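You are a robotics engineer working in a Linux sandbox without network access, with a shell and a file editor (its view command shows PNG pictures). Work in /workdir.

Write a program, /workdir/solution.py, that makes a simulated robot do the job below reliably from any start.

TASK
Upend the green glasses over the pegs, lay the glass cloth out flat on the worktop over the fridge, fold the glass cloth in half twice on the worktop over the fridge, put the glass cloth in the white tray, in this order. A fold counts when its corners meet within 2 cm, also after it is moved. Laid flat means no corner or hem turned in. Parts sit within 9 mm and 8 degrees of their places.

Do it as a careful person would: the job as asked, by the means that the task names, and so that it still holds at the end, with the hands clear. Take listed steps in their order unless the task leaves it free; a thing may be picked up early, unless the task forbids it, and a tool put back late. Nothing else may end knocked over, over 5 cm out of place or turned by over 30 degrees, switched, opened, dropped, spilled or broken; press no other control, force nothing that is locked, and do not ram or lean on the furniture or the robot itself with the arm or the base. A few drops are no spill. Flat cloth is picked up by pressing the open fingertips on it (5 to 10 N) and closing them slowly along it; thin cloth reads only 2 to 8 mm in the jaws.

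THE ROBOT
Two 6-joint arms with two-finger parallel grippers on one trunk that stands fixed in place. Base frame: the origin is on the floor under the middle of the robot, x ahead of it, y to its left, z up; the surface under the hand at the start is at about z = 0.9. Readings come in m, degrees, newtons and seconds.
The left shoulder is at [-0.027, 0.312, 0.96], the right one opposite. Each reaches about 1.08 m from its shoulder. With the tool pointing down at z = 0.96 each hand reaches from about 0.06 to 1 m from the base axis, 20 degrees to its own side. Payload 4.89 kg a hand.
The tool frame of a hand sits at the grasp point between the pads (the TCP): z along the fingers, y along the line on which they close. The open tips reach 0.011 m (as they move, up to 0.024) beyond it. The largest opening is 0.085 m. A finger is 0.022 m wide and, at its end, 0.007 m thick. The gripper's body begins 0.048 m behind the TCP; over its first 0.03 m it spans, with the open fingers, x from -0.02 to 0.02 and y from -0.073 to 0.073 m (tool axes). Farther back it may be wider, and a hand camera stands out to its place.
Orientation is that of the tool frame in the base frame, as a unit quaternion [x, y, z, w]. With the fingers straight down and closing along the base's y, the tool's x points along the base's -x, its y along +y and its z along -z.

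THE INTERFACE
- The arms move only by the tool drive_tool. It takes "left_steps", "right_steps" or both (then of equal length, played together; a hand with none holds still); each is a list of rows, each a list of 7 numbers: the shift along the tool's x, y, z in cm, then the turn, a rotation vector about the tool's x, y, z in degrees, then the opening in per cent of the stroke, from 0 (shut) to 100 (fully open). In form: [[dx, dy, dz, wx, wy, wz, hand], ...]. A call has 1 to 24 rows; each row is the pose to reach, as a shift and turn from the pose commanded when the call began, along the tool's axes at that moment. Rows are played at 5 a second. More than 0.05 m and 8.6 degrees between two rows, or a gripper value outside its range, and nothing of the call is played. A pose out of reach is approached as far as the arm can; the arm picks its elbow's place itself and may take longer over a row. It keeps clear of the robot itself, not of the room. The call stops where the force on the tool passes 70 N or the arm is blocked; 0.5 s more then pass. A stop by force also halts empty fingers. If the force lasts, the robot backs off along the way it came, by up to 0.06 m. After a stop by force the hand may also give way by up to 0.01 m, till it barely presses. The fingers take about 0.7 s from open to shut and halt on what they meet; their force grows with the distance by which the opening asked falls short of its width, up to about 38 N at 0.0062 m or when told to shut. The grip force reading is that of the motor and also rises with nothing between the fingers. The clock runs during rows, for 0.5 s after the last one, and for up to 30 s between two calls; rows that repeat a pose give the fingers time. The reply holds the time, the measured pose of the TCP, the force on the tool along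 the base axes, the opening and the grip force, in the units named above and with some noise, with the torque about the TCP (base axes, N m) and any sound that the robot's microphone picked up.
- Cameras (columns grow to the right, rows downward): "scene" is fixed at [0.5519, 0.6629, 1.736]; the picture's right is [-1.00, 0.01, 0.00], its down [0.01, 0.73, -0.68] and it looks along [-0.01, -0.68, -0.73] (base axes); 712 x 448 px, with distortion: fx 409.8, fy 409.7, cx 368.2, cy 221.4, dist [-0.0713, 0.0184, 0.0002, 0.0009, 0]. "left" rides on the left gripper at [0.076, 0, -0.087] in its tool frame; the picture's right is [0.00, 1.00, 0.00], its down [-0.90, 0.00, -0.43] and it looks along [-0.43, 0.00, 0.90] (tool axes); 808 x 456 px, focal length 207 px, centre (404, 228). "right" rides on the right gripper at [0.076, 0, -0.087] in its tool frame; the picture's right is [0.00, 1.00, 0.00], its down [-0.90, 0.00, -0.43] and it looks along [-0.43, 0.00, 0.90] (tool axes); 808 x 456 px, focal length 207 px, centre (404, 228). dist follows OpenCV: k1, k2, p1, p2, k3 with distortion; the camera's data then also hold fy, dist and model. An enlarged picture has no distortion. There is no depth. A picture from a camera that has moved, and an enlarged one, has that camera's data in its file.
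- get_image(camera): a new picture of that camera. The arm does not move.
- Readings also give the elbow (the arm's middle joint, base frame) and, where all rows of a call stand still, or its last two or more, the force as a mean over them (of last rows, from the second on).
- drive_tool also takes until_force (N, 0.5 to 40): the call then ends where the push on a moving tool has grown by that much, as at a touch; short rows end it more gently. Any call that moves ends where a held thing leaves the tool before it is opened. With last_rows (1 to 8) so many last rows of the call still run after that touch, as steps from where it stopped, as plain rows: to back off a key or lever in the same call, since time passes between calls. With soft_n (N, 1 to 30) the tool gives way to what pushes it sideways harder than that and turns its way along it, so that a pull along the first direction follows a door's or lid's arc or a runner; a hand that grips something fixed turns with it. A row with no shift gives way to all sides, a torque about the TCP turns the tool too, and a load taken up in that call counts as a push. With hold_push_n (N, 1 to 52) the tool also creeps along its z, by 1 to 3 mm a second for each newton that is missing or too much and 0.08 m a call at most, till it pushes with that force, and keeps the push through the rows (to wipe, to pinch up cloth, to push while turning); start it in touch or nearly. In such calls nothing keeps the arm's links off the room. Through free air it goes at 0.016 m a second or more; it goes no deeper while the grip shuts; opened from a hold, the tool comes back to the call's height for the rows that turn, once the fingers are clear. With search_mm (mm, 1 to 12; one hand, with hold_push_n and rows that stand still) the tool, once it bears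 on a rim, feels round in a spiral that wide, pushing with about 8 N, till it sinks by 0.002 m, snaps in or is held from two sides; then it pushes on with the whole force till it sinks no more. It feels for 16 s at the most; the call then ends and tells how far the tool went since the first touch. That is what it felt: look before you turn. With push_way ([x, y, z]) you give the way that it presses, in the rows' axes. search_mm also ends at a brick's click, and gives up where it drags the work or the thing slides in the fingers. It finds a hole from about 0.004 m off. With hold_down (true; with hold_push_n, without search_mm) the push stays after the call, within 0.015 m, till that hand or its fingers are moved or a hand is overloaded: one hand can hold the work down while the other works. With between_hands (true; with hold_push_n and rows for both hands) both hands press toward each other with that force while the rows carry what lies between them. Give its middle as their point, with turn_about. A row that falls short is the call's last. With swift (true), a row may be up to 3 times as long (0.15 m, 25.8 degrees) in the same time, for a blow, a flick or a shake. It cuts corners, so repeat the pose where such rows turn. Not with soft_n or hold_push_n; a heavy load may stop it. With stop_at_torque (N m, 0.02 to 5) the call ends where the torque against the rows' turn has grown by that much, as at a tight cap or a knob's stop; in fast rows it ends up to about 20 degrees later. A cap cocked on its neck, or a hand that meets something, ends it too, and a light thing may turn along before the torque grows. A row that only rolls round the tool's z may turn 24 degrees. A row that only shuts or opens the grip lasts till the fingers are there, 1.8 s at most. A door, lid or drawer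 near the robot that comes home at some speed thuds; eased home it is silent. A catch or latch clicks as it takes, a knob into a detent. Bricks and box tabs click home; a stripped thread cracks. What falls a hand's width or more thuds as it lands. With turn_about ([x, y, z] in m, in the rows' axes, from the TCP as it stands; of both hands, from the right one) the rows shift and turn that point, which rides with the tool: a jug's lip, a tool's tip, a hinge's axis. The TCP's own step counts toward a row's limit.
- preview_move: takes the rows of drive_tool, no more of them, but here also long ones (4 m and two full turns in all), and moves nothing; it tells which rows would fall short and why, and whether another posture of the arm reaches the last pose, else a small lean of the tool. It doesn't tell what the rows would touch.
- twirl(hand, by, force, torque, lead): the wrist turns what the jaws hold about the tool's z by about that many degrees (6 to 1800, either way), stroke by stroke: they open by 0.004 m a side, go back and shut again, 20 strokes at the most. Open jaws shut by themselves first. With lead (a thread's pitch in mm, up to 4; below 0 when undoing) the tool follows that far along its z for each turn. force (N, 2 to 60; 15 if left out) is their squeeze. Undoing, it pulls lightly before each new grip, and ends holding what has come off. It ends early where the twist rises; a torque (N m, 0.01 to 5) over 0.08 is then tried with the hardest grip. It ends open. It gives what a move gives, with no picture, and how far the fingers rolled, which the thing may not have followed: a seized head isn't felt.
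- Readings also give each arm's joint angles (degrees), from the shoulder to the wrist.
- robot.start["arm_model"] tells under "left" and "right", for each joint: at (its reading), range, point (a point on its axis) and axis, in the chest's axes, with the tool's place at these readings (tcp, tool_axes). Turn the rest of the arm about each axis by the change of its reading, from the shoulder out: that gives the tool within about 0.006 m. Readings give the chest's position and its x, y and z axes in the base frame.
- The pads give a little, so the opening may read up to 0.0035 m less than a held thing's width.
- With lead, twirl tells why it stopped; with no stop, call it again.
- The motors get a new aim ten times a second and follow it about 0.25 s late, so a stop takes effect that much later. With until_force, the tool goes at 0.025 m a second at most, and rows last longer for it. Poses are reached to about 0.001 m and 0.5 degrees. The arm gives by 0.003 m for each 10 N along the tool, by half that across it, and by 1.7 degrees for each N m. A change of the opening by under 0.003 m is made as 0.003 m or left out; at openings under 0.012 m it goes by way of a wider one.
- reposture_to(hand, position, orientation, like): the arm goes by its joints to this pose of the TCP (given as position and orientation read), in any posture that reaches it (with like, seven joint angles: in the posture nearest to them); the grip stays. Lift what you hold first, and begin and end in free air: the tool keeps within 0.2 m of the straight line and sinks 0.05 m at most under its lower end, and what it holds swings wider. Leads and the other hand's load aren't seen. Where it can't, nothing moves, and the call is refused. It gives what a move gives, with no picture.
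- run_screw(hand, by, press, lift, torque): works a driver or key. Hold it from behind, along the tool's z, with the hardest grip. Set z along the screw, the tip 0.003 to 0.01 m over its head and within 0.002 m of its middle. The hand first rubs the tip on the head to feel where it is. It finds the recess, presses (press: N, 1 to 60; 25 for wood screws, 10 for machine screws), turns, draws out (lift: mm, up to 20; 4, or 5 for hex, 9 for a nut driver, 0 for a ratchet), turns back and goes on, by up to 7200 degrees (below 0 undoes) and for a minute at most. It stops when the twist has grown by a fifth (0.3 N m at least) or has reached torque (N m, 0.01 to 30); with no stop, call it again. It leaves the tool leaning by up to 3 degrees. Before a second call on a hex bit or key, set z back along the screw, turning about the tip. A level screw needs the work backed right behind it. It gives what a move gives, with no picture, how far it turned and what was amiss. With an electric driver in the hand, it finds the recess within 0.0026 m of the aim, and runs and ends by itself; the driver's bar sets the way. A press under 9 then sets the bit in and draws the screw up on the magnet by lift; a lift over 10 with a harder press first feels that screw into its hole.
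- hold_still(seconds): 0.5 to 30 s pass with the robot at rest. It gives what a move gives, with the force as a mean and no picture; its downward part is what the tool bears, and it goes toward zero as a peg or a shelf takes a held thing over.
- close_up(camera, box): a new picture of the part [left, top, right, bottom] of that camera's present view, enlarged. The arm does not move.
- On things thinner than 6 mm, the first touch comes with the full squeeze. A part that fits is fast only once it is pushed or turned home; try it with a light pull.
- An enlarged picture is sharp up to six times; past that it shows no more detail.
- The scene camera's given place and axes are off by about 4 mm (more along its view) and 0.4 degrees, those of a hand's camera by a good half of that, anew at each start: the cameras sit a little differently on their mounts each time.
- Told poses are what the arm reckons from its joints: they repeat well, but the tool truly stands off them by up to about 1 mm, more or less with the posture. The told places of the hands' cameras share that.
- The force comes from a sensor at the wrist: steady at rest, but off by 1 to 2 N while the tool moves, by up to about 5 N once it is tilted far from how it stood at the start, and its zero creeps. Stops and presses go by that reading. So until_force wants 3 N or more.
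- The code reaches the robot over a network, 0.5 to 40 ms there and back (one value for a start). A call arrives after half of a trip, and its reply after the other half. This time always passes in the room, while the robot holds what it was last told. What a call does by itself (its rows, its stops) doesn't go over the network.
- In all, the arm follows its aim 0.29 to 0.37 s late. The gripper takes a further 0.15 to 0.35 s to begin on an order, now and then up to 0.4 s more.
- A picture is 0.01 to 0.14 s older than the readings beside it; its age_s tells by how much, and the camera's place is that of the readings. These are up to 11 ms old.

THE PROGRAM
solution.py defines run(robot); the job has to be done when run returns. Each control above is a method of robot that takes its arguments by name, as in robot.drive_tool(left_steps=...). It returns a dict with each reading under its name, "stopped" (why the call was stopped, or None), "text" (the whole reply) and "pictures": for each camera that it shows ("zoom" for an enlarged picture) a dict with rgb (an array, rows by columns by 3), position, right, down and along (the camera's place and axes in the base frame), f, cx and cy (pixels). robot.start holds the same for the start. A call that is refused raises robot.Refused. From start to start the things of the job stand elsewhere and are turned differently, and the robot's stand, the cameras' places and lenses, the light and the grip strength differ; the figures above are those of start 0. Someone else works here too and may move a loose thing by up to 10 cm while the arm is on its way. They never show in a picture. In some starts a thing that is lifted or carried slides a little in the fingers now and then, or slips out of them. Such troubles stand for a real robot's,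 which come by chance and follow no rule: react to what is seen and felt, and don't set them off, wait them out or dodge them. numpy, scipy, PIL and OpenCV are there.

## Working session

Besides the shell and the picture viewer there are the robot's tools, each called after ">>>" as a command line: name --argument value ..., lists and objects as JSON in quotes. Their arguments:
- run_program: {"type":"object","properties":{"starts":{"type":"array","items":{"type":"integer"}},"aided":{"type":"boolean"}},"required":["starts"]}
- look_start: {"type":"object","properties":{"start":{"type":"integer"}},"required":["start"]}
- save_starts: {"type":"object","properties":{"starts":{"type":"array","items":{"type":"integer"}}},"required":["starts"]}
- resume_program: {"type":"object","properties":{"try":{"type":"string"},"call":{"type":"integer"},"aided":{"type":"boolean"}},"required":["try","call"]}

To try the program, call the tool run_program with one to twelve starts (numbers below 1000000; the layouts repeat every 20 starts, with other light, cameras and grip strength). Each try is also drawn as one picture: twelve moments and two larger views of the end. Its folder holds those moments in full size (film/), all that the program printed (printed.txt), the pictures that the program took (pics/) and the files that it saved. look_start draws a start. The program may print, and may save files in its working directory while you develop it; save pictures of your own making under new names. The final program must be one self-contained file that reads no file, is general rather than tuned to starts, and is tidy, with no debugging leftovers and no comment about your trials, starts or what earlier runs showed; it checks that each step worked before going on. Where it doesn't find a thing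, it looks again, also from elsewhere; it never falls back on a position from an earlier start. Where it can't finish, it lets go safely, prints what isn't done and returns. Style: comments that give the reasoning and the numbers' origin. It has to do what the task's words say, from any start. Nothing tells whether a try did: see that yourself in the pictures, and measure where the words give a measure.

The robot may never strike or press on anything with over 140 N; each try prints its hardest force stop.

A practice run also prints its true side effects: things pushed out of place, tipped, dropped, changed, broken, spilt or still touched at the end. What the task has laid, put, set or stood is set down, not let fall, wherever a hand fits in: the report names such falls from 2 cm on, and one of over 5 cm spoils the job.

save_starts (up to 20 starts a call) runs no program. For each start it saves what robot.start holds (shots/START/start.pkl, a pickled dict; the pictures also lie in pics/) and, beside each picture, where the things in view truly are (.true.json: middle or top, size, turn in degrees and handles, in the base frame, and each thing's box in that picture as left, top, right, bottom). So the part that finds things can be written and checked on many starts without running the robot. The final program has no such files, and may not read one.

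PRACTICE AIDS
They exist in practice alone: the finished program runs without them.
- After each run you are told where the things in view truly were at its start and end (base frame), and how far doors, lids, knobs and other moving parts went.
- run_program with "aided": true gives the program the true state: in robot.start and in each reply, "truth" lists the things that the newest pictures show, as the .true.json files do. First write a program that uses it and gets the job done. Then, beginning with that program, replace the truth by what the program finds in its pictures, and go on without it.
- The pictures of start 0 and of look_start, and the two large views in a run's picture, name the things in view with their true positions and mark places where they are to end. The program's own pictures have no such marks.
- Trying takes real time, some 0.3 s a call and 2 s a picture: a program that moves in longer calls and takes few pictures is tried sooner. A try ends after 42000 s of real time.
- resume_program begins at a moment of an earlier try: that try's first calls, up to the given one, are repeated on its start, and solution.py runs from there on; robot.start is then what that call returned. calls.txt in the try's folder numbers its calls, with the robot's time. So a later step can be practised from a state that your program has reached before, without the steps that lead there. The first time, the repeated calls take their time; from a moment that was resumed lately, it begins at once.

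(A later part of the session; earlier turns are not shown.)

View /workdir/v/a.png

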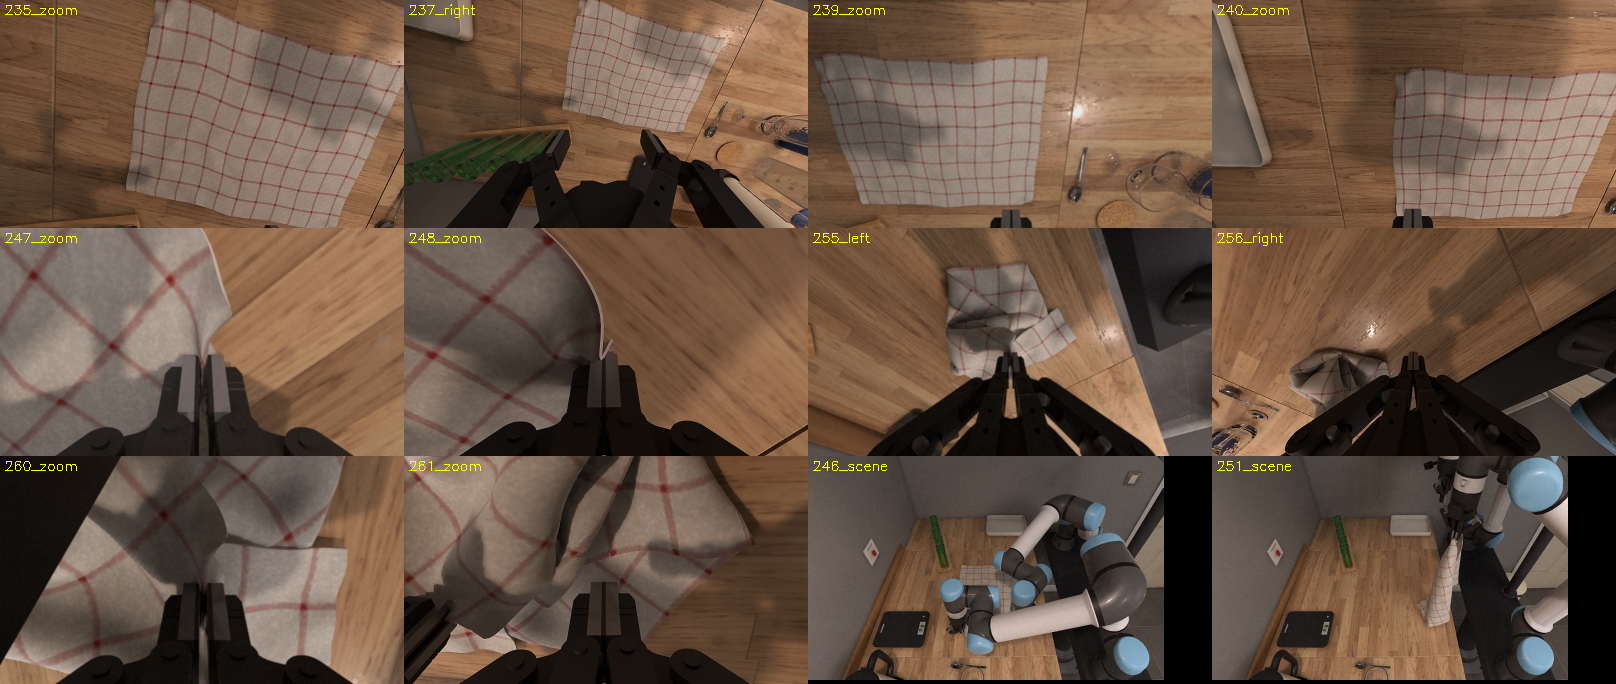

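```bash
cd /workdir && cat mk.sh && cat src/a_core.py
```

```text
#!/bin/bash
# mk.sh [experiment]: joins the parts (and an experiment's run) into solution.py
cd /workdir; cat src/*.py $@ > solution.py; python3 -m py_compile solution.py
import functools
import math

import cv2
import numpy as np
from scipy import ndimage, optimize
from scipy.spatial.transform import Rotation

SIDES = ("left", "right")
X, Y, Z = np.eye(3)
STROKE = 0.085
RING = np.array([(math.cos(a), math.sin(a)) for a in np.radians(np.arange(0, 360, 10))])


class Trouble(Exception):
    """A step that did not work and cannot be put right."""


def unit(v):
    v = np.asarray(v, float)
    return v / (np.linalg.norm(v) + 1e-12)


def norm(v):
    return float(np.linalg.norm(v))


def at(xy, z):
    return np.array([xy[0], xy[1], z], float)


def heading(degrees):
    return np.array([math.cos(math.radians(degrees)), math.sin(math.radians(degrees)), 0.0])


def bearing(v):
    return math.degrees(math.atan2(v[1], v[0]))


def spin(axis, degrees):
    return Rotation.from_rotvec(unit(axis) * math.radians(degrees)).as_matrix()


def down(yaw=0.0, lean=0.0):
    """Tool axes with the fingers down, their tips leaning by `lean` toward the heading `yaw`.

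    The jaws close level and across that heading; the camera is on the side away from it.
    """
    return spin(Z, yaw) @ spin(Y, -lean) @ np.diag([-1.0, 1.0, -1.0])


def turned(R, v):
    return np.einsum("...ij,...j->...i", R, v)


class Pose:
    """A place p and axes R (columns x, y, z), or a stack of them."""

    def __init__(self, p, R):
        self.p, self.R = np.array(p, float), np.array(R, float)

    def __matmul__(self, other):
        return Pose(self.p + turned(self.R, other.p), self.R @ other.R)

    def __getitem__(self, index):
        return Pose(self.p[index], self.R[index])

    def inverse(self):
        return Pose(-self.R.T @ self.p, self.R.T)

    def shifted(self, by):
        return Pose(self.p + by, self.R)

    def back(self, by):
        return Pose(self.p - by * self.R[..., 2], self.R)

    def turn_to(self, other):
        return Rotation.from_matrix(np.swapaxes(self.R, -1, -2) @ other.R).as_rotvec()

    def toward(self, other, share):
        turn = Rotation.from_rotvec(self.turn_to(other) * share).as_matrix()
        return Pose(self.p + share * (other.p - self.p), self.R @ turn)


def stack(poses):
    return Pose([pose.p for pose in poses], [pose.R for pose in poses])


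def tip(opening):
    """How far the fingertips reach beyond the TCP: they swing on 57 mm links, 11 mm open, 24 mm shut."""
    return math.sqrt(0.057 ** 2 - (opening / 2 - 0.0055) ** 2) - 0.0324


def hand_balls(opening):
    """Balls (x, y, z, radius; tool axes) that cover a hand, after its outline in the other hand's camera."""
    end, half = tip(opening), opening / 2
    balls = [(0, 0, z, 0.042) for z in (-0.125, -0.16, -0.2, -0.24, -0.27)]          # body and wrist
    balls += [(0.083, 0, -0.1, 0.022), (0.055, 0, -0.113, 0.012)]                     # camera on its stalk
    for s in (-1, 1):
        balls += [(x, s * (half + 0.0065), end - z, 0.0075) for x in (-0.0045, 0.0045)
                  for z in (0.006, 0.016, 0.026, 0.036)]                              # finger
        balls += [(x, s * (half + 0.003), end - 0.046, 0.01) for x in (-0.01, 0.01)]  # inner link
        knuckle, root = np.array([0, s * (half + 0.02), end - 0.05]), np.array([0, s * 0.06, end - 0.093])
        balls += [(*(knuckle + t * (root - knuckle)), 0.014) for t in (0, 0.33, 0.67, 1)]
        balls += [(0, s * 0.015, -0.068, 0.024), (0, s * 0.02, -0.09, 0.025)]         # palm
        balls += [(-0.043, s * 0.006, -0.097, 0.019)]                                 # box at the back
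    return np.array(balls)


class Arm:
    """Kinematics of one arm, from the model that the robot tells; all of it works on stacks."""

    def __init__(self, model, chest):
        self.used = [i for i, axis in enumerate(model["axis"]) if norm(axis) > 0.5]
        self.zero = np.radians(model["at"])[self.used]
        self.limits = np.radians(model["range"])[self.used]
        self.axes = np.array([unit(chest.R @ model["axis"][i]) for i in self.used])
        self.points = np.array([chest.p + chest.R @ model["point"][i] for i in self.used])
        tool_axes = Rotation.from_matrix(np.array(model["tool_axes"]).T).as_matrix()
        self.tool = chest @ Pose(model["tcp"], tool_axes)

    def forward(self, q):
        """The tool's pose, and each joint's point and axis, at the joint angles q (n by 6)."""
        link = Pose(np.zeros((len(q), 3)), np.tile(np.eye(3), (len(q), 1, 1)))
        points, axes = [], []
        for point, axis, angle in zip(self.points, self.axes, (q - self.zero).T):
            points.append(link.p + link.R @ point)
            axes.append(link.R @ axis)
            R = link.R @ Rotation.from_rotvec(angle[:, None] * axis).as_matrix()
            link = Pose(points[-1] - R @ point, R)
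        return link @ self.tool, np.stack(points, 1), np.stack(axes, 1)

    def solve(self, pose, q):
        """Joint angles for the poses, by Newton's method from the nearby angles q, and which are sound.

        Sound means reached, 8 degrees inside the joints' ranges, and 15 degrees off the straight
        elbow and the straight wrist, where the arm would have to whip round.
        """
        for _ in range(12):
            tool, points, axes = self.forward(q)
            error = np.c_[pose.p - tool.p, turned(tool.R, tool.turn_to(pose))]
            reached = np.abs(error).max(1) < 5e-4
            if reached.all():
                break
            Jt = np.concatenate([np.cross(axes, tool.p[:, None] - points), axes], 2)
            step = turned(Jt, np.linalg.solve(np.swapaxes(Jt, 1, 2) @ Jt + 1e-5 * np.eye(6), error[..., None])[..., 0])
            q = q + step * np.minimum(1.0, 0.4 / (np.abs(step).max(1, keepdims=True) + 1e-9))
        inside = np.minimum(q - self.limits[:, 0], self.limits[:, 1] - q).min(1) > math.radians(8)
        bent = (q[:, 2] > math.radians(15)) & (np.abs(np.sin(q[:, 4])) > math.sin(math.radians(15)))
        return q, reached & inside & bent

    def balls(self, q, opening):
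        """Middles (n by m by 3) and radii of balls that cover the hand, the wrist and the forearm."""
        tool, points, _ = self.forward(q)
        hand = hand_balls(opening)
        elbow, wrist, side_wrist = points[:, 2], points[:, 3], points[:, 4]
        arm = [elbow + t * (wrist - elbow) for t in (0, 0.33, 0.67, 1)] + [(wrist + side_wrist) / 2, side_wrist]
        middles = tool.p[:, None] + np.einsum("nij,mj->nmi", tool.R, hand[:, :3])
        return np.concatenate([middles, np.stack(arm, 1)], 1), np.r_[hand[:, 3], 0.075, 0.05, 0.05, 0.06, 0.055, 0.06]

    def trace(self, legs, q, opening, steps=6):
        """Follow straight legs from the angles q: whether each way is sound, its end angles and its balls."""
        count = len(legs[-1].p)
        q = np.tile(q, (count, 1)) if q.ndim == 1 else q
        here, sound, swept = self.forward(q)[0], np.ones(count, bool), []
        for goal in legs:
            for share in np.arange(1, steps + 1) / steps:
                q, good = self.solve(here.toward(goal, share), q)
                sound &= good
                swept.append(self.balls(q, opening))
            here = goal
        return sound, q, (np.concatenate([m for m, _ in swept], 1), np.concatenate([r for _, r in swept]))


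class Picture:
    """A picture with its camera: from the room to pixels and back."""

    def __init__(self, data):
        self.rgb = np.ascontiguousarray(data["rgb"])
        self.p = np.array(data["position"], float)
        self.R = np.array([unit(data[k]) for k in ("right", "down", "along")]).T
        self.K = np.array([[data["f"], 0, data["cx"]], [0, data.get("fy", data["f"]), data["cy"]], [0, 0, 1.0]])
        self.dist = np.array(data.get("dist", np.zeros(5)), float)
        self.hidden = np.zeros(self.rgb.shape[:2], bool)

    def hide(self, middles, radii):
        """Mark what lies behind these balls."""
        mask = self.hidden.astype(np.uint8)
        for middle, radius in zip(middles, radii):
            ray = middle - self.p
            side = unit(np.cross(ray, self.R[:, 0]))
            rim = middle + radius * (RING[:, :1] * side + RING[:, 1:] * unit(np.cross(ray, side)))
            if ((rim - self.p) @ self.R[:, 2]).min() > 0.005:
                cv2.fillConvexPoly(mask, np.round(self.pixels(rim)).astype(np.int32), 1)
        self.hidden = mask > 0

    def pixels(self, points):
        c = (np.asarray(points, float) - self.p) @ self.R
        depth = np.maximum(c[..., 2], 1e-3)
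        x, y = c[..., 0] / depth, c[..., 1] / depth
        if self.dist.any():
            k1, k2, p1, p2, k3 = self.dist[:5]
            r2 = np.minimum(x * x + y * y, 2.0)
            k = 1 + r2 * (k1 + r2 * (k2 + r2 * k3))
            x, y = x * k + 2 * p1 * x * y + p2 * (r2 + 2 * x * x), y * k + p1 * (r2 + 2 * y * y) + 2 * p2 * x * y
        return np.stack([x * self.K[0, 0] + self.K[0, 2], y * self.K[1, 1] + self.K[1, 2]], -1)

    def sample(self, image, xy, z):
        """A picture-sized image at a raster of places on the level z; NaN where they are not seen."""
        pixels = self.pixels(np.concatenate([xy, np.full(xy.shape[:2] + (1,), z)], -1)).astype(np.float32)
        image = np.where(self.hidden, np.nan, image).astype(np.float32)
        return cv2.remap(image, pixels[..., 0], pixels[..., 1], cv2.INTER_LINEAR, borderValue=np.nan)

    def rays(self, pixels):
        flat = cv2.undistortPoints(np.asarray(pixels, float).reshape(-1, 1, 2), self.K, self.dist).reshape(-1, 2)
        return np.c_[flat, np.ones(len(flat))] @ self.R.T

    def on_level(self, pixels, z):
        rays = self.rays(pixels)
        return self.p + rays * ((z - self.p[2]) / rays[:, 2:])


class Body:
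    """The robot's controls in terms of poses in the base frame."""

    def __init__(self, robot):
        self.robot = robot
        self.last = robot.start
        chest = Pose(robot.start["chest position"], np.array(robot.start["chest axes"]).T)
        self.arms = {s: Arm(robot.start["arm_model"][s], chest) for s in SIDES}
        self.aim = {s: self.pose(s) for s in SIDES}
        self.opening = {s: min(STROKE, self.width(s)) for s in SIDES}

    def pose(self, side):
        return Pose(self.last[side + "_position"], Rotation.from_quat(self.last[side + "_orientation"]).as_matrix())

    def joints(self, side):
        return np.radians(self.last[side + "_joint angles"])[self.arms[side].used]

    def width(self, side):
        return self.last[side + "_width"]

    def force(self, side):
        return np.array(self.last[side + "_contact_force"])

    def note(self, reply):
        self.last = {**self.last, **reply}
        return reply

    def play(self, tracks, **options):
        """Play rows of (pose, opening) for one or both hands; tells why it stopped, or None."""
        count = max(len(t) for t in tracks.values())
        for first in range(0, count, 24):
            rows, ends = {}, {}
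            for side, track in tracks.items():
                origin = self.aim[side]
                part = [track[min(i, len(track) - 1)] for i in range(first, min(first + 24, count))]
                rows[side + "_steps"] = [
                    [*map(float, 100 * origin.R.T @ (pose.p - origin.p)), *map(float, np.degrees(origin.turn_to(pose))),
                     float(np.clip(100 * opening / STROKE, 0, 100))] for pose, opening in part]
                ends[side] = part[-1]
            reply = self.note(self.robot.drive_tool(**rows, **options))
            stopped = reply["stopped"]
            for side, (pose, opening) in ends.items():
                now = self.pose(side)
                # A loaded arm gives by a few millimetres; more than this means that it fell short.
                short = norm(now.p - pose.p) > 0.012 or norm(now.turn_to(pose)) > math.radians(4)
                if short and not options:
                    stopped = stopped or "the %s hand fell short" % side
                self.opening[side] = opening
                self.aim[side] = now if stopped or options else pose
            if stopped:
                return stopped
        return None

    def tracks(self, ways, step=0.04, turn=7.5, settle=1):
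        """Rows along straight legs through the given poses, the hands keeping pace leg by leg."""
        tracks = {s: [] for s in ways}
        here = {s: self.aim[s] for s in ways}
        for leg in range(max(len(w) for w in ways.values())):
            goal = {s: w[min(leg, len(w) - 1)] for s, w in ways.items()}
            n = max(max(norm(goal[s].p - here[s].p) / step, math.degrees(norm(here[s].turn_to(goal[s]))) / turn)
                    for s in ways)
            n = max(1, math.ceil(n))
            for s in ways:
                tracks[s] += [(here[s].toward(goal[s], (i + 1) / n), self.opening[s]) for i in range(n)]
            here = goal
        return {s: t + t[-1:] * settle for s, t in tracks.items()}

    def move(self, step=0.04, turn=7.5, **ways):
        ways = {s: w if isinstance(w, list) else [w] for s, w in ways.items()}
        return self.play(self.tracks(ways, step, turn))

    def jaws(self, rows=3, **openings):
        return self.play({s: [(self.aim[s], w)] * rows for s, w in openings.items()})

    def look(self, side, box=None):
        """A picture from a hand's camera, enlarged if a box is given, with that hand masked out."""
        if box is None:
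            data = self.note(self.robot.get_image(camera=side))["pictures"][side]
        else:
            data = self.note(self.robot.close_up(camera=side, box=[int(v) for v in box]))["pictures"]["zoom"]
        picture = Picture(data)
        if side in SIDES:
            hand, balls = self.pose(side), hand_balls(min(STROKE, self.width(side)))
            picture.hide(hand.p + balls[:, :3] @ hand.R.T, balls[:, 3] + 0.003)
        return picture
```

```bash
cd /workdir && cat src/b_room.py && cat src/c_sight.py
```

```text
# The fixed kitchen, measured in the hand cameras' pictures.
TABLE = 0.9
FRONT_EDGE, BACK_WALL, SIDE_WALL = 0.30, 1.08, -0.60

# The things' sizes, measured the same way.
GLASS_RADIUS, GLASS_HEIGHT = 0.024, 0.14
BOARD_LENGTH, BOARD_WIDTH, BOARD_TOP = 0.36, 0.08, TABLE + 0.016
PEG_PITCH, PEG_FOOT, PEG_HEAD, PEG_TOP = 0.07, 0.016, 0.007, TABLE + 0.095
PEG_STEPS = PEG_PITCH * np.arange(-2, 3)

# 17 mm below a glass's end the pads lie on it in full and the links above them still clear it.
GRIP_DEPTH = 0.017
# At this height a held glass clears the glasses on the pegs by 2 cm.
CARRY = BOARD_TOP + 2 * GLASS_HEIGHT - GRIP_DEPTH + 0.02
HUB = np.array([0.55, -0.15, CARRY])
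TAKE_OPENING, LEAVE_OPENING = 0.074, 0.06


def wall_gap(balls):
    """For each way, the least gap between its balls and the two walls."""
    middles, radii = balls
    return (np.minimum(middles[..., 1] - SIDE_WALL, BACK_WALL - middles[..., 0]) - radii).min(-1)


def post_gap(balls, xy, top, radius=GLASS_RADIUS):
    """For each way, the least gap between its balls and an upright cylinder on the worktop."""
    middles, radii = balls
    aside = np.maximum(np.linalg.norm(middles[..., :2] - xy[:2], axis=-1) - radius, 0)
    return (np.hypot(aside, np.maximum(middles[..., 2] - top, 0)) - radii).min(-1)


class Approaches:
    """All the ways in which the right hand can come down on the top end of an upright glass."""

    def __init__(self, arm, hub_joints, xy, top, opening, leans=(0, 15, 25, 35, 43, 50)):
        self.angles = np.array([(yaw, lean) for lean in leans for yaw in range(-150, 151, 10)], float)
        hubs = stack([Pose(HUB, down(0, lean)) for _, lean in self.angles])
        over = stack([Pose(at(xy, CARRY), down(*angles)) for angles in self.angles])
        on = over.shifted((top - GRIP_DEPTH - CARRY) * Z)
        sound, q, swept = arm.trace([hubs, over, on], hub_joints, opening, steps=3)
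        self.balls = arm.balls(q, opening)
        self.room = np.where(sound, wall_gap(swept), -1.0)
        self.gaps = {}

    def best(self, posts):
        """(merit, gap, yaw, lean) of the best way among the posts (x, y, top)."""
        for post in posts:
            if post not in self.gaps:
                self.gaps[post] = post_gap(self.balls, np.array(post), post[2])
        gap = np.min([self.room] + [self.gaps[post] for post in posts], axis=0)
        # A gap of 3 cm is ample; among ample ways the least twisted one wins.
        merit = -np.exp(-np.clip(gap, -0.1, 0.03) / 0.008) - np.abs(self.angles) @ [2e-4, 4e-4]
        i = int(np.argmax(merit))
        return merit[i], gap[i], *self.angles[i]


def plan_order(takes, puts, standing, pegs, others):
    """Which glass to take next and which peg to put it on, so that all later steps keep room too.

    takes and puts hold the Approaches for the posts in standing and pegs; others are there throughout.
    """
    @functools.cache
    def search(glasses, free):
        if not glasses or not free:
            return 0.0, None
        filled = [pegs[j] for j in range(len(pegs)) if j not in free] + others
        options = []
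        for i in glasses:
            posts = [standing[k] for k in glasses - {i}] + filled
            take = takes[i].best(posts)[0]
            options += [(take + puts[j].best(posts)[0] + search(glasses - {i}, free - {j})[0], (i, j)) for j in free]
        return max(options)

    return search(frozenset(range(len(standing))), frozenset(range(len(pegs))))[1]




class Map:
    """A level patch of the room as a raster: rows run along x, columns along y."""

    def __init__(self, xs, ys, cell=0.001):
        self.origin, self.cell = np.array([xs[0], ys[0]], float), cell
        self.xy = np.stack(np.meshgrid(np.arange(*xs, cell), np.arange(*ys, cell), indexing="ij"), -1)

    @classmethod
    def around(cls, xy, half, cell=0.001):
        return cls((xy[0] - half, xy[0] + half), (xy[1] - half, xy[1] + half), cell)

    def places(self, cells):
        return self.origin + self.cell * np.asarray(cells, float)

    def disc(self, radius):
        size = 2 * round(radius / self.cell) + 1
        return cv2.getStructuringElement(cv2.MORPH_ELLIPSE, (size, size))


def tones(picture, blur=0.8):
    """Brightness, yellowness and redness as logarithms, so that shadows leave the last two alone."""
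    red, green, blue = np.log(cv2.GaussianBlur(picture.rgb.astype(np.float32), (0, 0), blur) + 4).transpose(2, 0, 1)
    return green, green - blue, red - green


def paleness(picture, area, z=TABLE + 0.002):
    """0 on the wood and about 1 on the cloth and the tray, which are 0.25 less yellow under any light."""
    yellow = tones(picture)[1]
    bare = picture.sample(yellow, Map((FRONT_EDGE + 0.02, 0.8), (-0.38, 0.38), 0.005).xy, TABLE)
    wood = np.nanpercentile(bare, 80) if np.isfinite(bare).any() else np.nan
    return (wood - picture.sample(yellow, area.xy, z)) / 0.25


def outline_of(mask, area):
    """The outline of a mask's largest patch, anticlockwise from above, in metres."""
    contours = cv2.findContours(mask.astype(np.uint8), cv2.RETR_EXTERNAL, cv2.CHAIN_APPROX_NONE)[0]
    if not contours:
        return None
    points = area.places(max(contours, key=cv2.contourArea)[:, 0, ::-1])
    return points if cv2.contourArea(points.astype(np.float32), True) > 0 else points[::-1]


def line_through(points):
    along_x, along_y, x, y = cv2.fitLine(points.astype(np.float32), cv2.DIST_L1, 0, 1e-4, 1e-3).ravel()
    return np.array([x, y], float), np.array([along_x, along_y], float)


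class Corner:
    """A corner of an outline: where its two edges meet if drawn on, and how far the outline stays short of that."""

    def __init__(self, outline, outward):
        self.tip = outline[np.argmax(outline @ outward[:2])]
        self.p, self.inward, self.blunt, self.angle = self.tip, -outward[:2], 0.0, 90.0
        off = outline - self.tip
        far, hand = np.linalg.norm(off, axis=1), off @ [-outward[1], outward[0]]
        edges = [outline[(far > 0.02) & (far < 0.075) & (s * hand > 0)] for s in (1, -1)]
        if min(map(len, edges)) < 15:
            self.blunt = np.inf
            return
        (a, u), (b, v) = map(line_through, edges)
        u, v = u * np.sign(u @ (a - self.tip)), v * np.sign(v @ (b - self.tip))
        self.angle = math.degrees(math.acos(np.clip(u @ v, -1, 1)))
        if not 55 < self.angle < 130:
            self.blunt = np.inf
            return
        self.p, self.inward = a + u * np.linalg.solve(np.c_[u, -v], b - a)[0], unit(u + v)
        self.blunt = float((self.tip - self.p) @ self.inward)


class Sheet:
    """The cloth as it lies: its outline, its area and the corners at the four ends of its diagonals."""

    def __init__(self, outline):
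        self.outline = outline
        self.area = cv2.contourArea(outline.astype(np.float32))
        self.middle, _, angle = cv2.minAreaRect(outline.astype(np.float32))
        self.yaw = (angle + 45) % 90 - 45
        # Anticlockwise: near left, near right, far right, far left.
        self.corners = [Corner(outline, heading(self.yaw + 135 + 90 * i)) for i in range(4)]
        self.sides = [norm(self.corners[(i + 1) % 4].p - self.corners[i].p) for i in range(4)]


def find_sheet(pictures, area):
    """The cloth's outline in the first picture; the others rule out the lamp's glare, which moves with the camera."""
    pale = [paleness(picture, area) for picture in pictures]
    possible = np.ones(area.xy.shape[:2], bool)
    for view in pale[1:]:
        possible &= cv2.dilate((~(view < 0.55)).astype(np.uint8), area.disc(0.004)) > 0
    first = pale[0]
    for view in pale[1:]:
        first = np.where(np.isnan(first), view, first)
    mask = cv2.morphologyEx(((first > 0.55) & possible).astype(np.uint8), cv2.MORPH_OPEN, area.disc(0.002))
    outline = outline_of(mask, area)
    return None if outline is None or len(outline) < 100 else Sheet(outline)


def red_lines(picture, middle, across, reach, band=0.012, z=TABLE + 0.002):
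    """Where the cloth's red lines cut the stretch from -reach to reach along `across`, from `middle`."""
    steps = np.arange(-reach, reach, 0.0005)
    along = np.array([-across[1], across[0]])
    xy = middle[:2] + steps[:, None, None] * across[:2] + np.linspace(-band, band, 25)[None, :, None] * along
    red = np.nan_to_num(picture.sample(tones(picture)[2], xy, z), nan=0.0).mean(1)
    # The lines are 4 mm wide and 0.15 redder than the ground between them.
    ridge = ndimage.gaussian_filter1d(red, 3) - ndimage.median_filter(red, 41, mode="nearest")
    return steps[(ridge > 0.04) & (ridge == ndimage.maximum_filter1d(ridge, 41))]
```

```bash
cd /workdir && cat exp/pre.py exp/pre2.py && cat exp/e2.py && cat tools.py && ls runs exp
```

```text
import pickle, time, os
np.set_printoptions(precision=3, suppress=True, linewidth=200)
def resumed(robot):
    if 'arm_model' not in robot.start:
        s=pickle.load(open('/workdir/shots/0/start.pkl','rb'))
        r=robot.hold_still(seconds=0.5)
        robot.start={**s,**r}
    return Body(robot)
def log(b,n,st=None):
    print(f"{b.last['time']:.1f} {n} {(st or '')[:50]}",*[f"{s[0].upper()} p={b.pose(s).p} w={b.width(s)} F={b.force(s)} g={b.last[s+'_gripper_force']}" for s in SIDES])
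def cloth_truth(b):
    T=b.last.get('truth',[]); T=T['things'] if isinstance(T,dict) else T
    for t in T:
        if t['name']=='glass cloth':
            print('   truth',{k:v for k,v in t.items() if k not in('name','box','corners')}); return np.array(t['own_corners'])
def pinch(b,side,xy,R,w=0.04,push=7,n=10,z=TABLE):
    b.opening[side]=w
    top=Pose(at(xy,z)-R[:,2]*tip(w)+0.012*Z,R)
    log(b,'above',b.move(**{side:[top.shifted(0.06*Z),top]}))
    log(b,'touch',b.play(b.tracks({side:[top.shifted(-0.022*Z)]},0.002),until_force=4))
    a=b.aim[side]
    rows=[(a,w)]*2+[(a.back(tip(w*(1-i/n))-tip(w)),w*(1-i/n)) for i in range(1,n+1)]
    log(b,'pinch',b.play({side:rows+rows[-1:]*2},hold_push_n=push))
def pinch2(b,G,w=0.036,push=7,z=TABLE,show=False):
    """G: side -> (xy,R)"""
    tops={}
    for s,(xy,R) in G.items():
        b.opening[s]=w
        tops[s]=Pose(at(xy,z)-R[:,2]*tip(w)+0.004*Z,R)
    log(b,'above',b.move(**{s:[t.shifted(0.08*Z),t.shifted(0.02*Z),t] for s,t in tops.items()}))
    ws=[w]*3+list(np.arange(w-0.004,0.012,-0.004))+[0,0]
    log(b,'pinch',b.play({s:[(t.back(tip(v)-tip(w)),v) for v in ws] for s,t in tops.items()},hold_push_n=push))
def survey(b,c=(0.53,0.09)):
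    b.opening['left']=b.opening['right']=0.06
    b.move(left=Pose([0.45,0.38,1.2],down(0,0)),right=Pose([c[0]+0.04,c[1]-0.02,1.14],down(0,-12)))
    b.look('right',[152,0,656,284]); return cloth_truth(b)
def lift(b,h=0.08,step=0.02):
    return b.move(step=step,**{s:b.aim[s].shifted(h*Z) for s in SIDES})
def pair(mid,d,half,Rl,Rr):
    return dict(left=Pose(np.array(mid)+d*half,Rl),right=Pose(np.array(mid)-d*half,Rr))
def along(b,mids,half,Rl,Rr,step=0.025,d=Y):
    P=[pair(m,d,half,Rl,Rr) for m in mids]
    return b.move(step=step,**{s:[p[s] for p in P] for s in SIDES})
def stretch(b,mid,half,Rl,Rr,d=Y,most=0.25):
    along(b,[mid],half,Rl,Rr,d=d)
    P=pair(mid,d,most,Rl,Rr)
    log(b,'stretch',b.play(b.tracks({s:[P[s]] for s in SIDES},0.003),until_force=3))
    b.note(robot_.hold_still(seconds=0.5)); log(b,'rest')
    return norm(b.pose('left').p-b.pose('right').p)/2
def survey(b,c=(0.53,0.09)):
    b.opening['left']=b.opening['right']=0.085
    b.move(left=Pose([0.45,0.38,1.2],down(0,0)),right=Pose([c[0]+0.15,c[1]-0.02,1.17],down(0,-15)))
    b.look('right',[182,10,626,260]); return cloth_truth(b)
def peek(b,p,size=0.07,cam='scene'):
    P=Picture(b.scene); c=P.pixels(p); k=size*P.K[0,0]/norm(P.p-p); k=max(k,38)
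    b.look('scene',[c[0]-k*1.6,c[1]-k,c[0]+k*1.6,c[1]+k])
def setup(robot):
    global robot_; robot_=robot
    b=resumed(robot); b.scene=robot.get_image(camera='scene')['pictures']['scene']; b.note(robot.get_image(camera='right')); return b
def survey(b,c=(0.53,0.09)):
    b.opening['left']=b.opening['right']=0.085
    b.move(left=Pose([0.45,0.4,1.2],down(0,0)),right=Pose([c[0]+0.12,c[1]-0.02,1.17],down(0,-15)))
    b.look('right',[172,0,636,262]); return cloth_truth(b)
def log(b,n,st=None):
    print(f"{b.last['time']:.0f} {n} {(st or '')[:60]}",*[f"{s[0].upper()} {b.pose(s).p} w={b.width(s)*1000:.1f} F={b.force(s)}" for s in SIDES])
def cloth_truth(b):
    T=b.last.get('truth',[]); T=T['things'] if isinstance(T,dict) else T
    for t in T:
        if t['name']=='glass cloth':
            print('   T',t['top_z'],t['lies_open'],*t['own_corners']); return np.array(t['own_corners'])
def spot(C,i,j,k,a,c):
    u,v=unit(at(C[j]-C[i],0)),unit(at(C[k]-C[i],0)); return C[i]+a*u+c*v,u,v
def tips(p,R,w=0.0):
    """pose whose lowest fingertip edge is at p"""
    s=R[2,0]
    low=-np.sign(s)*min(1,abs(s)/0.1)*0.011*R[:,0]
    return Pose(np.array(p)-R[:,2]*tip(w)-low,R)
def pinch2(b,G,w=0.036,push=7,z=TABLE):
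    for s in G: b.opening[s]=w
    tops={s:tips(at(xy,z+0.004),R,w) for s,(xy,R) in G.items()}
    st=b.move(**{s:[t.shifted(0.08*Z),t.shifted(0.02*Z),t] for s,t in tops.items()})
    if st: log(b,'above',st)
    ws=[w]*3+list(np.arange(w-0.004,0.0119,-0.004))+[0,0]
    log(b,'pinch',b.play({s:[(t.back(tip(v)-tip(w)),v) for v in ws] for s,t in tops.items()},hold_push_n=push))
def survey(b,c=(0.53,0.09)):
    b.opening['left']=b.opening['right']=0.085
    b.move(left=Pose([0.45,0.4,1.2],down(0,0)),right=Pose([c[0]+0.14,c[1]-0.02,1.2],down(0,-15)))
    b.look('right',[172,0,636,262]); return cloth_truth(b)
def diag(C,i,j,k,s=0.014):
    u,v=unit(at(C[j]-C[i],0)),unit(at(C[k]-C[i],0)); d=unit(u+v); return C[i]+s*d,d
def yaw_near(d,near):
    """yaw with jaws closing along d, nearest to near"""
    y=bearing(d)+90; return near+(y-near+90)%180-90
def arc(a,c,y0,y1,h=0.115,z=0.908,l0=0,l1=0):
    return [tips(at(a+(c-a)*(1-math.cos(t))/2,z+h*math.sin(t)),down(y0+(y1-y0)*(1-math.cos(t))/2,l0+(l1-l0)*t/np.pi)) for t in np.linspace(0,np.pi,9)[1:]]
def crop(b,s): b.look(s,[284,180,524,315])
WT=Map((0.305,0.82),(-0.26,0.40))
def arc(a,c,y0,y1,h,z,z0=0.902,ts=None):
    ts=np.linspace(0,np.pi,9)[1:] if ts is None else ts
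    return [tips(at(a+(c-a)*(1-math.cos(t))/2,z0+(z-z0)*t/np.pi+h*math.sin(t)),down(y0+(y1-y0)*(1-math.cos(t))/2)) for t in ts]
def crop(b,s): return b.look(s,[264,160,544,318])
def pinch3(b,G,w=0.044,push=7,z=TABLE):
    """G: side -> (hold point xy, inward, R); the inner finger stays on the hold point"""
    def pose(s,v):
        p,d,R=G[s]; return tips(at(p-d*v/2,z+0.004),R,v)
    for s in G: b.opening[s]=w
    st=b.move(**{s:[pose(s,w).shifted(0.08*Z),pose(s,w).shifted(0.02*Z),pose(s,w)] for s in G})
    if st: log(b,'above',st)
    ws=[w]*3+list(np.arange(w-0.004,0.0119,-0.004))+[0,0]
    log(b,'pinch',b.play({s:[(pose(s,v),v) for v in ws] for s in G},hold_push_n=push))
def survey(b,cy=0.09):
    b.opening['left']=b.opening['right']=0.0
    log(b,'survey',b.move(left=Pose([0.56,cy+0.16,1.24],down(0,0)),right=Pose([0.54,cy-0.17,1.22],down(0,0))))
    P=[b.look(s,[184,20,624,268]) for s in SIDES]
    for Q in (P,P[::-1]):
        S=find_sheet(Q,WT); print('   S',round(S.area/.44/.32,3),np.round(S.sides,3),*[f"{c.p} b{c.blunt*1000:.0f} a{c.angle:.0f}" for c in S.corners])
    cloth_truth(b); return find_sheet(P,WT)
MEETING = Pose([0.55, -0.02, 1.06], down(-70, 52))
UPWARD = -MEETING.R[:, 0]
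ACROSS = np.cross(UPWARD, MEETING.R[:, 2])
MEETING_AXES = np.array([ACROSS, np.cross(UPWARD, ACROSS), UPWARD]).T
def meet(lean, off=0.0):
    return Pose(MEETING.p + UPWARD * (GLASS_HEIGHT / 2 - GRIP_DEPTH + off), MEETING_AXES @ down(0, lean))
def rolled(a): return Pose(MEETING.p, MEETING.R @ spin(Z, -a))
def run(robot):
    b = Body(robot)
    def log(n,st=None):
        print(f"{b.last['time']:.1f} {n} {st} L w={b.width('left')} F={b.force('left')} R w={b.width('right')} F={b.force('right')} err",[np.round((b.pose(s).p-b.aim[s].p)*1000,1).tolist() for s in SIDES])
        if st and n!='down': print(b.last['text']); raise Trouble(st)
    T=robot.start['truth']; T=T['things'] if isinstance(T,dict) else T
    st=[(*t['centre'][:2],1.04) for t in T if 'juice' in t['name']]
    bd=[t for t in T if t['name']=='peg board'][0]
    pegs=[(*(np.array(bd['centre'])+k*heading(bd['yaw']))[:2],BOARD_TOP+.14) for k in PEG_STEPS]
    b.move(left=Pose([0.45,0.2,1.2],down(-30,20)))
    b.move(left=MEETING.back(0.12))
    for p,R in [((0.62,-0.33,1.24),down(0,0)),((0.70,-0.2,1.22),down(-50,10)),((0.72,-0.3,1.22),down(40,0)),((0.62,-0.1,1.2),down(-45,35))]:
        b.move(right=Pose(p,R)); b.look('right'); b.look('right',[202,40,606,268])
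    b.move(right=Pose(HUB,down()))
    arm=b.arms['right']; qh=b.joints('right')
    takes=[Approaches(arm,qh,p,p[2],TAKE_OPENING) for p in st]; puts=[Approaches(arm,qh,p,p[2],LEAVE_OPENING) for p in pegs]
    others=[]
    while st:
        i,j=plan_order(takes,puts,st,pegs,others)
        g=st.pop(i); A=takes.pop(i).best(st+others); pg=pegs.pop(j); B=puts.pop(j).best(st+others); others.append(pg)
        print('glass',g,A,'peg',pg,B)
        b.opening['right']=TAKE_OPENING; b.opening['left']=TAKE_OPENING
        R=down(*A[2:]); over=Pose(at(g,CARRY),R)
        log('over',b.move(right=[Pose(HUB,down(0,A[3])),over,Pose(at(g,1.09),R)]))
        b.look('right')
        log('down',b.play(b.tracks({'right':[Pose(at(g,1.04-GRIP_DEPTH),R)]},0.01),until_force=6))
        log('shut',b.jaws(right=0.038,rows=4))
        log('up',b.move(right=[over,Pose(HUB,down(0,A[3])),meet(A[3],0.03),meet(A[3])]))
        b.look('left'); b.look('right')
        log('left in',b.move(left=[MEETING.back(0.04),MEETING],step=0.02))
        log('left shut',b.jaws(left=0.038,rows=4))
        log('right open',b.jaws(right=TAKE_OPENING))
        log('right off',b.move(right=[meet(A[3],0.09),meet(B[3],0.09)]))
        log('roll',b.move(left=[rolled(90),rolled(180)],turn=15))
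        b.look('left'); b.look('right')
        log('right in',b.move(right=meet(B[3]),step=0.02))
        log('right shut',b.jaws(right=0.038,rows=4))
        log('left open',b.jaws(left=TAKE_OPENING))
        log('left off',b.move(left=rolled(180).back(0.12)))
        log('left off',b.move(left=[rolled(90).back(0.12),MEETING.back(0.12)],turn=15))
        b.look('left'); b.look('right')
        R=down(*B[2:]); over=Pose(at(pg,CARRY),R)
        log('over peg',b.move(right=[meet(B[3],0.03),Pose(HUB,down(0,B[3])),over,Pose(at(pg,PEG_TOP+0.14-GRIP_DEPTH+0.012),R)]))
        b.look('right')
        log('down',b.play(b.tracks({'right':[Pose(at(pg,BOARD_TOP+0.14-GRIP_DEPTH-0.008),R)]},0.005),until_force=5)); print(b.last['text'][:200], b.pose('right').p)
        log('open',b.jaws(right=LEAVE_OPENING))
        log('up',b.move(right=[over,Pose(HUB,down(0,B[3]))]))
    b.move(right=Pose([0.62,-0.33,1.24],down())); b.look('right'); b.look('right',[202,40,606,268]); b.look('scene')
    b.move(right=Pose(HUB,down()))
import json,glob,pickle,sys,cv2,numpy as np
ns={}
for f in sorted(glob.glob('/workdir/src/*.py')): exec(compile(open(f).read(),f,'exec'),ns)
globals().update({k:v for k,v in ns.items() if not k.startswith('__')})
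def load(f):
    f=f.replace('.png','').replace('.json','')
    d=json.load(open(f+'.json')); d['rgb']=cv2.imread(f+'.png')[:,:,::-1]
    return Picture(d)
def draw(im,pic,pts,col=(0,255,255),k=1,closed=True):
    px=(pic.pixels(pts)+0.5)*k-0.5
    cv2.polylines(im,[np.round(px*16).astype(np.int32)],closed,col,1,cv2.LINE_AA,4)
def ring(c,r,n=40):
    a=np.linspace(0,2*np.pi,n,endpoint=False); return np.array(c)+r*np.c_[np.cos(a),np.sin(a),0*a]
def big(pic,k=2):
    return cv2.resize(pic.rgb[:,:,::-1],None,fx=k,fy=k,interpolation=cv2.INTER_CUBIC)
def truth(s):
    T={}
    for c in ['scene','right','left']:
        for t in json.load(open(f'/workdir/shots/{s%20}/pics/000_{c}.true.json'))['things']:
            T[t['name']+str(t.get('centre',''))]=t
    T=list(T.values())
    return dict(glasses=np.array([t['centre'] for t in T if 'juice' in t['name']]),board=[t for t in T if t['name']=='peg board'][0],tray=[t for t in T if t['name']=='white tray'][0])
def plan(pic,x0,x1,y0,y1,k=2000,z=0.901):
    """rectified top view: image right=+y, down=+x"""
    yy,xx=np.meshgrid(np.arange(y0,y1,1/k),np.arange(x0,x1,1/k))
    m=pic.pixels(np.stack([xx,yy,0*xx+z],-1)).astype(np.float32)
    return cv2.remap(pic.rgb[:,:,::-1],m[...,0],m[...,1],cv2.INTER_CUBIC)
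def pics(run,kind=''):
    return [f for f in sorted(glob.glob(f'/workdir/runs/{run:03d}_*/pics/*{kind}*.png'),key=lambda f:int(f.split('/')[-1].split('_')[0]))]
exp:
e1.py
e10.py
e11.py
e2.py
e3.py
e4.py
e5.py
e6.py
e7.py
e8.py
e9.py
pre.py
pre2.py

runs:
002_start14
003_start0
004_start0
005_start0
006_start0
007_start0
008_start0
009_start0
010_start0
011_start0
012_start0
013_start0
014_start0
015_start0
016_start0
017_start0
018_start0
019_start0
020_start0
021_start0
```

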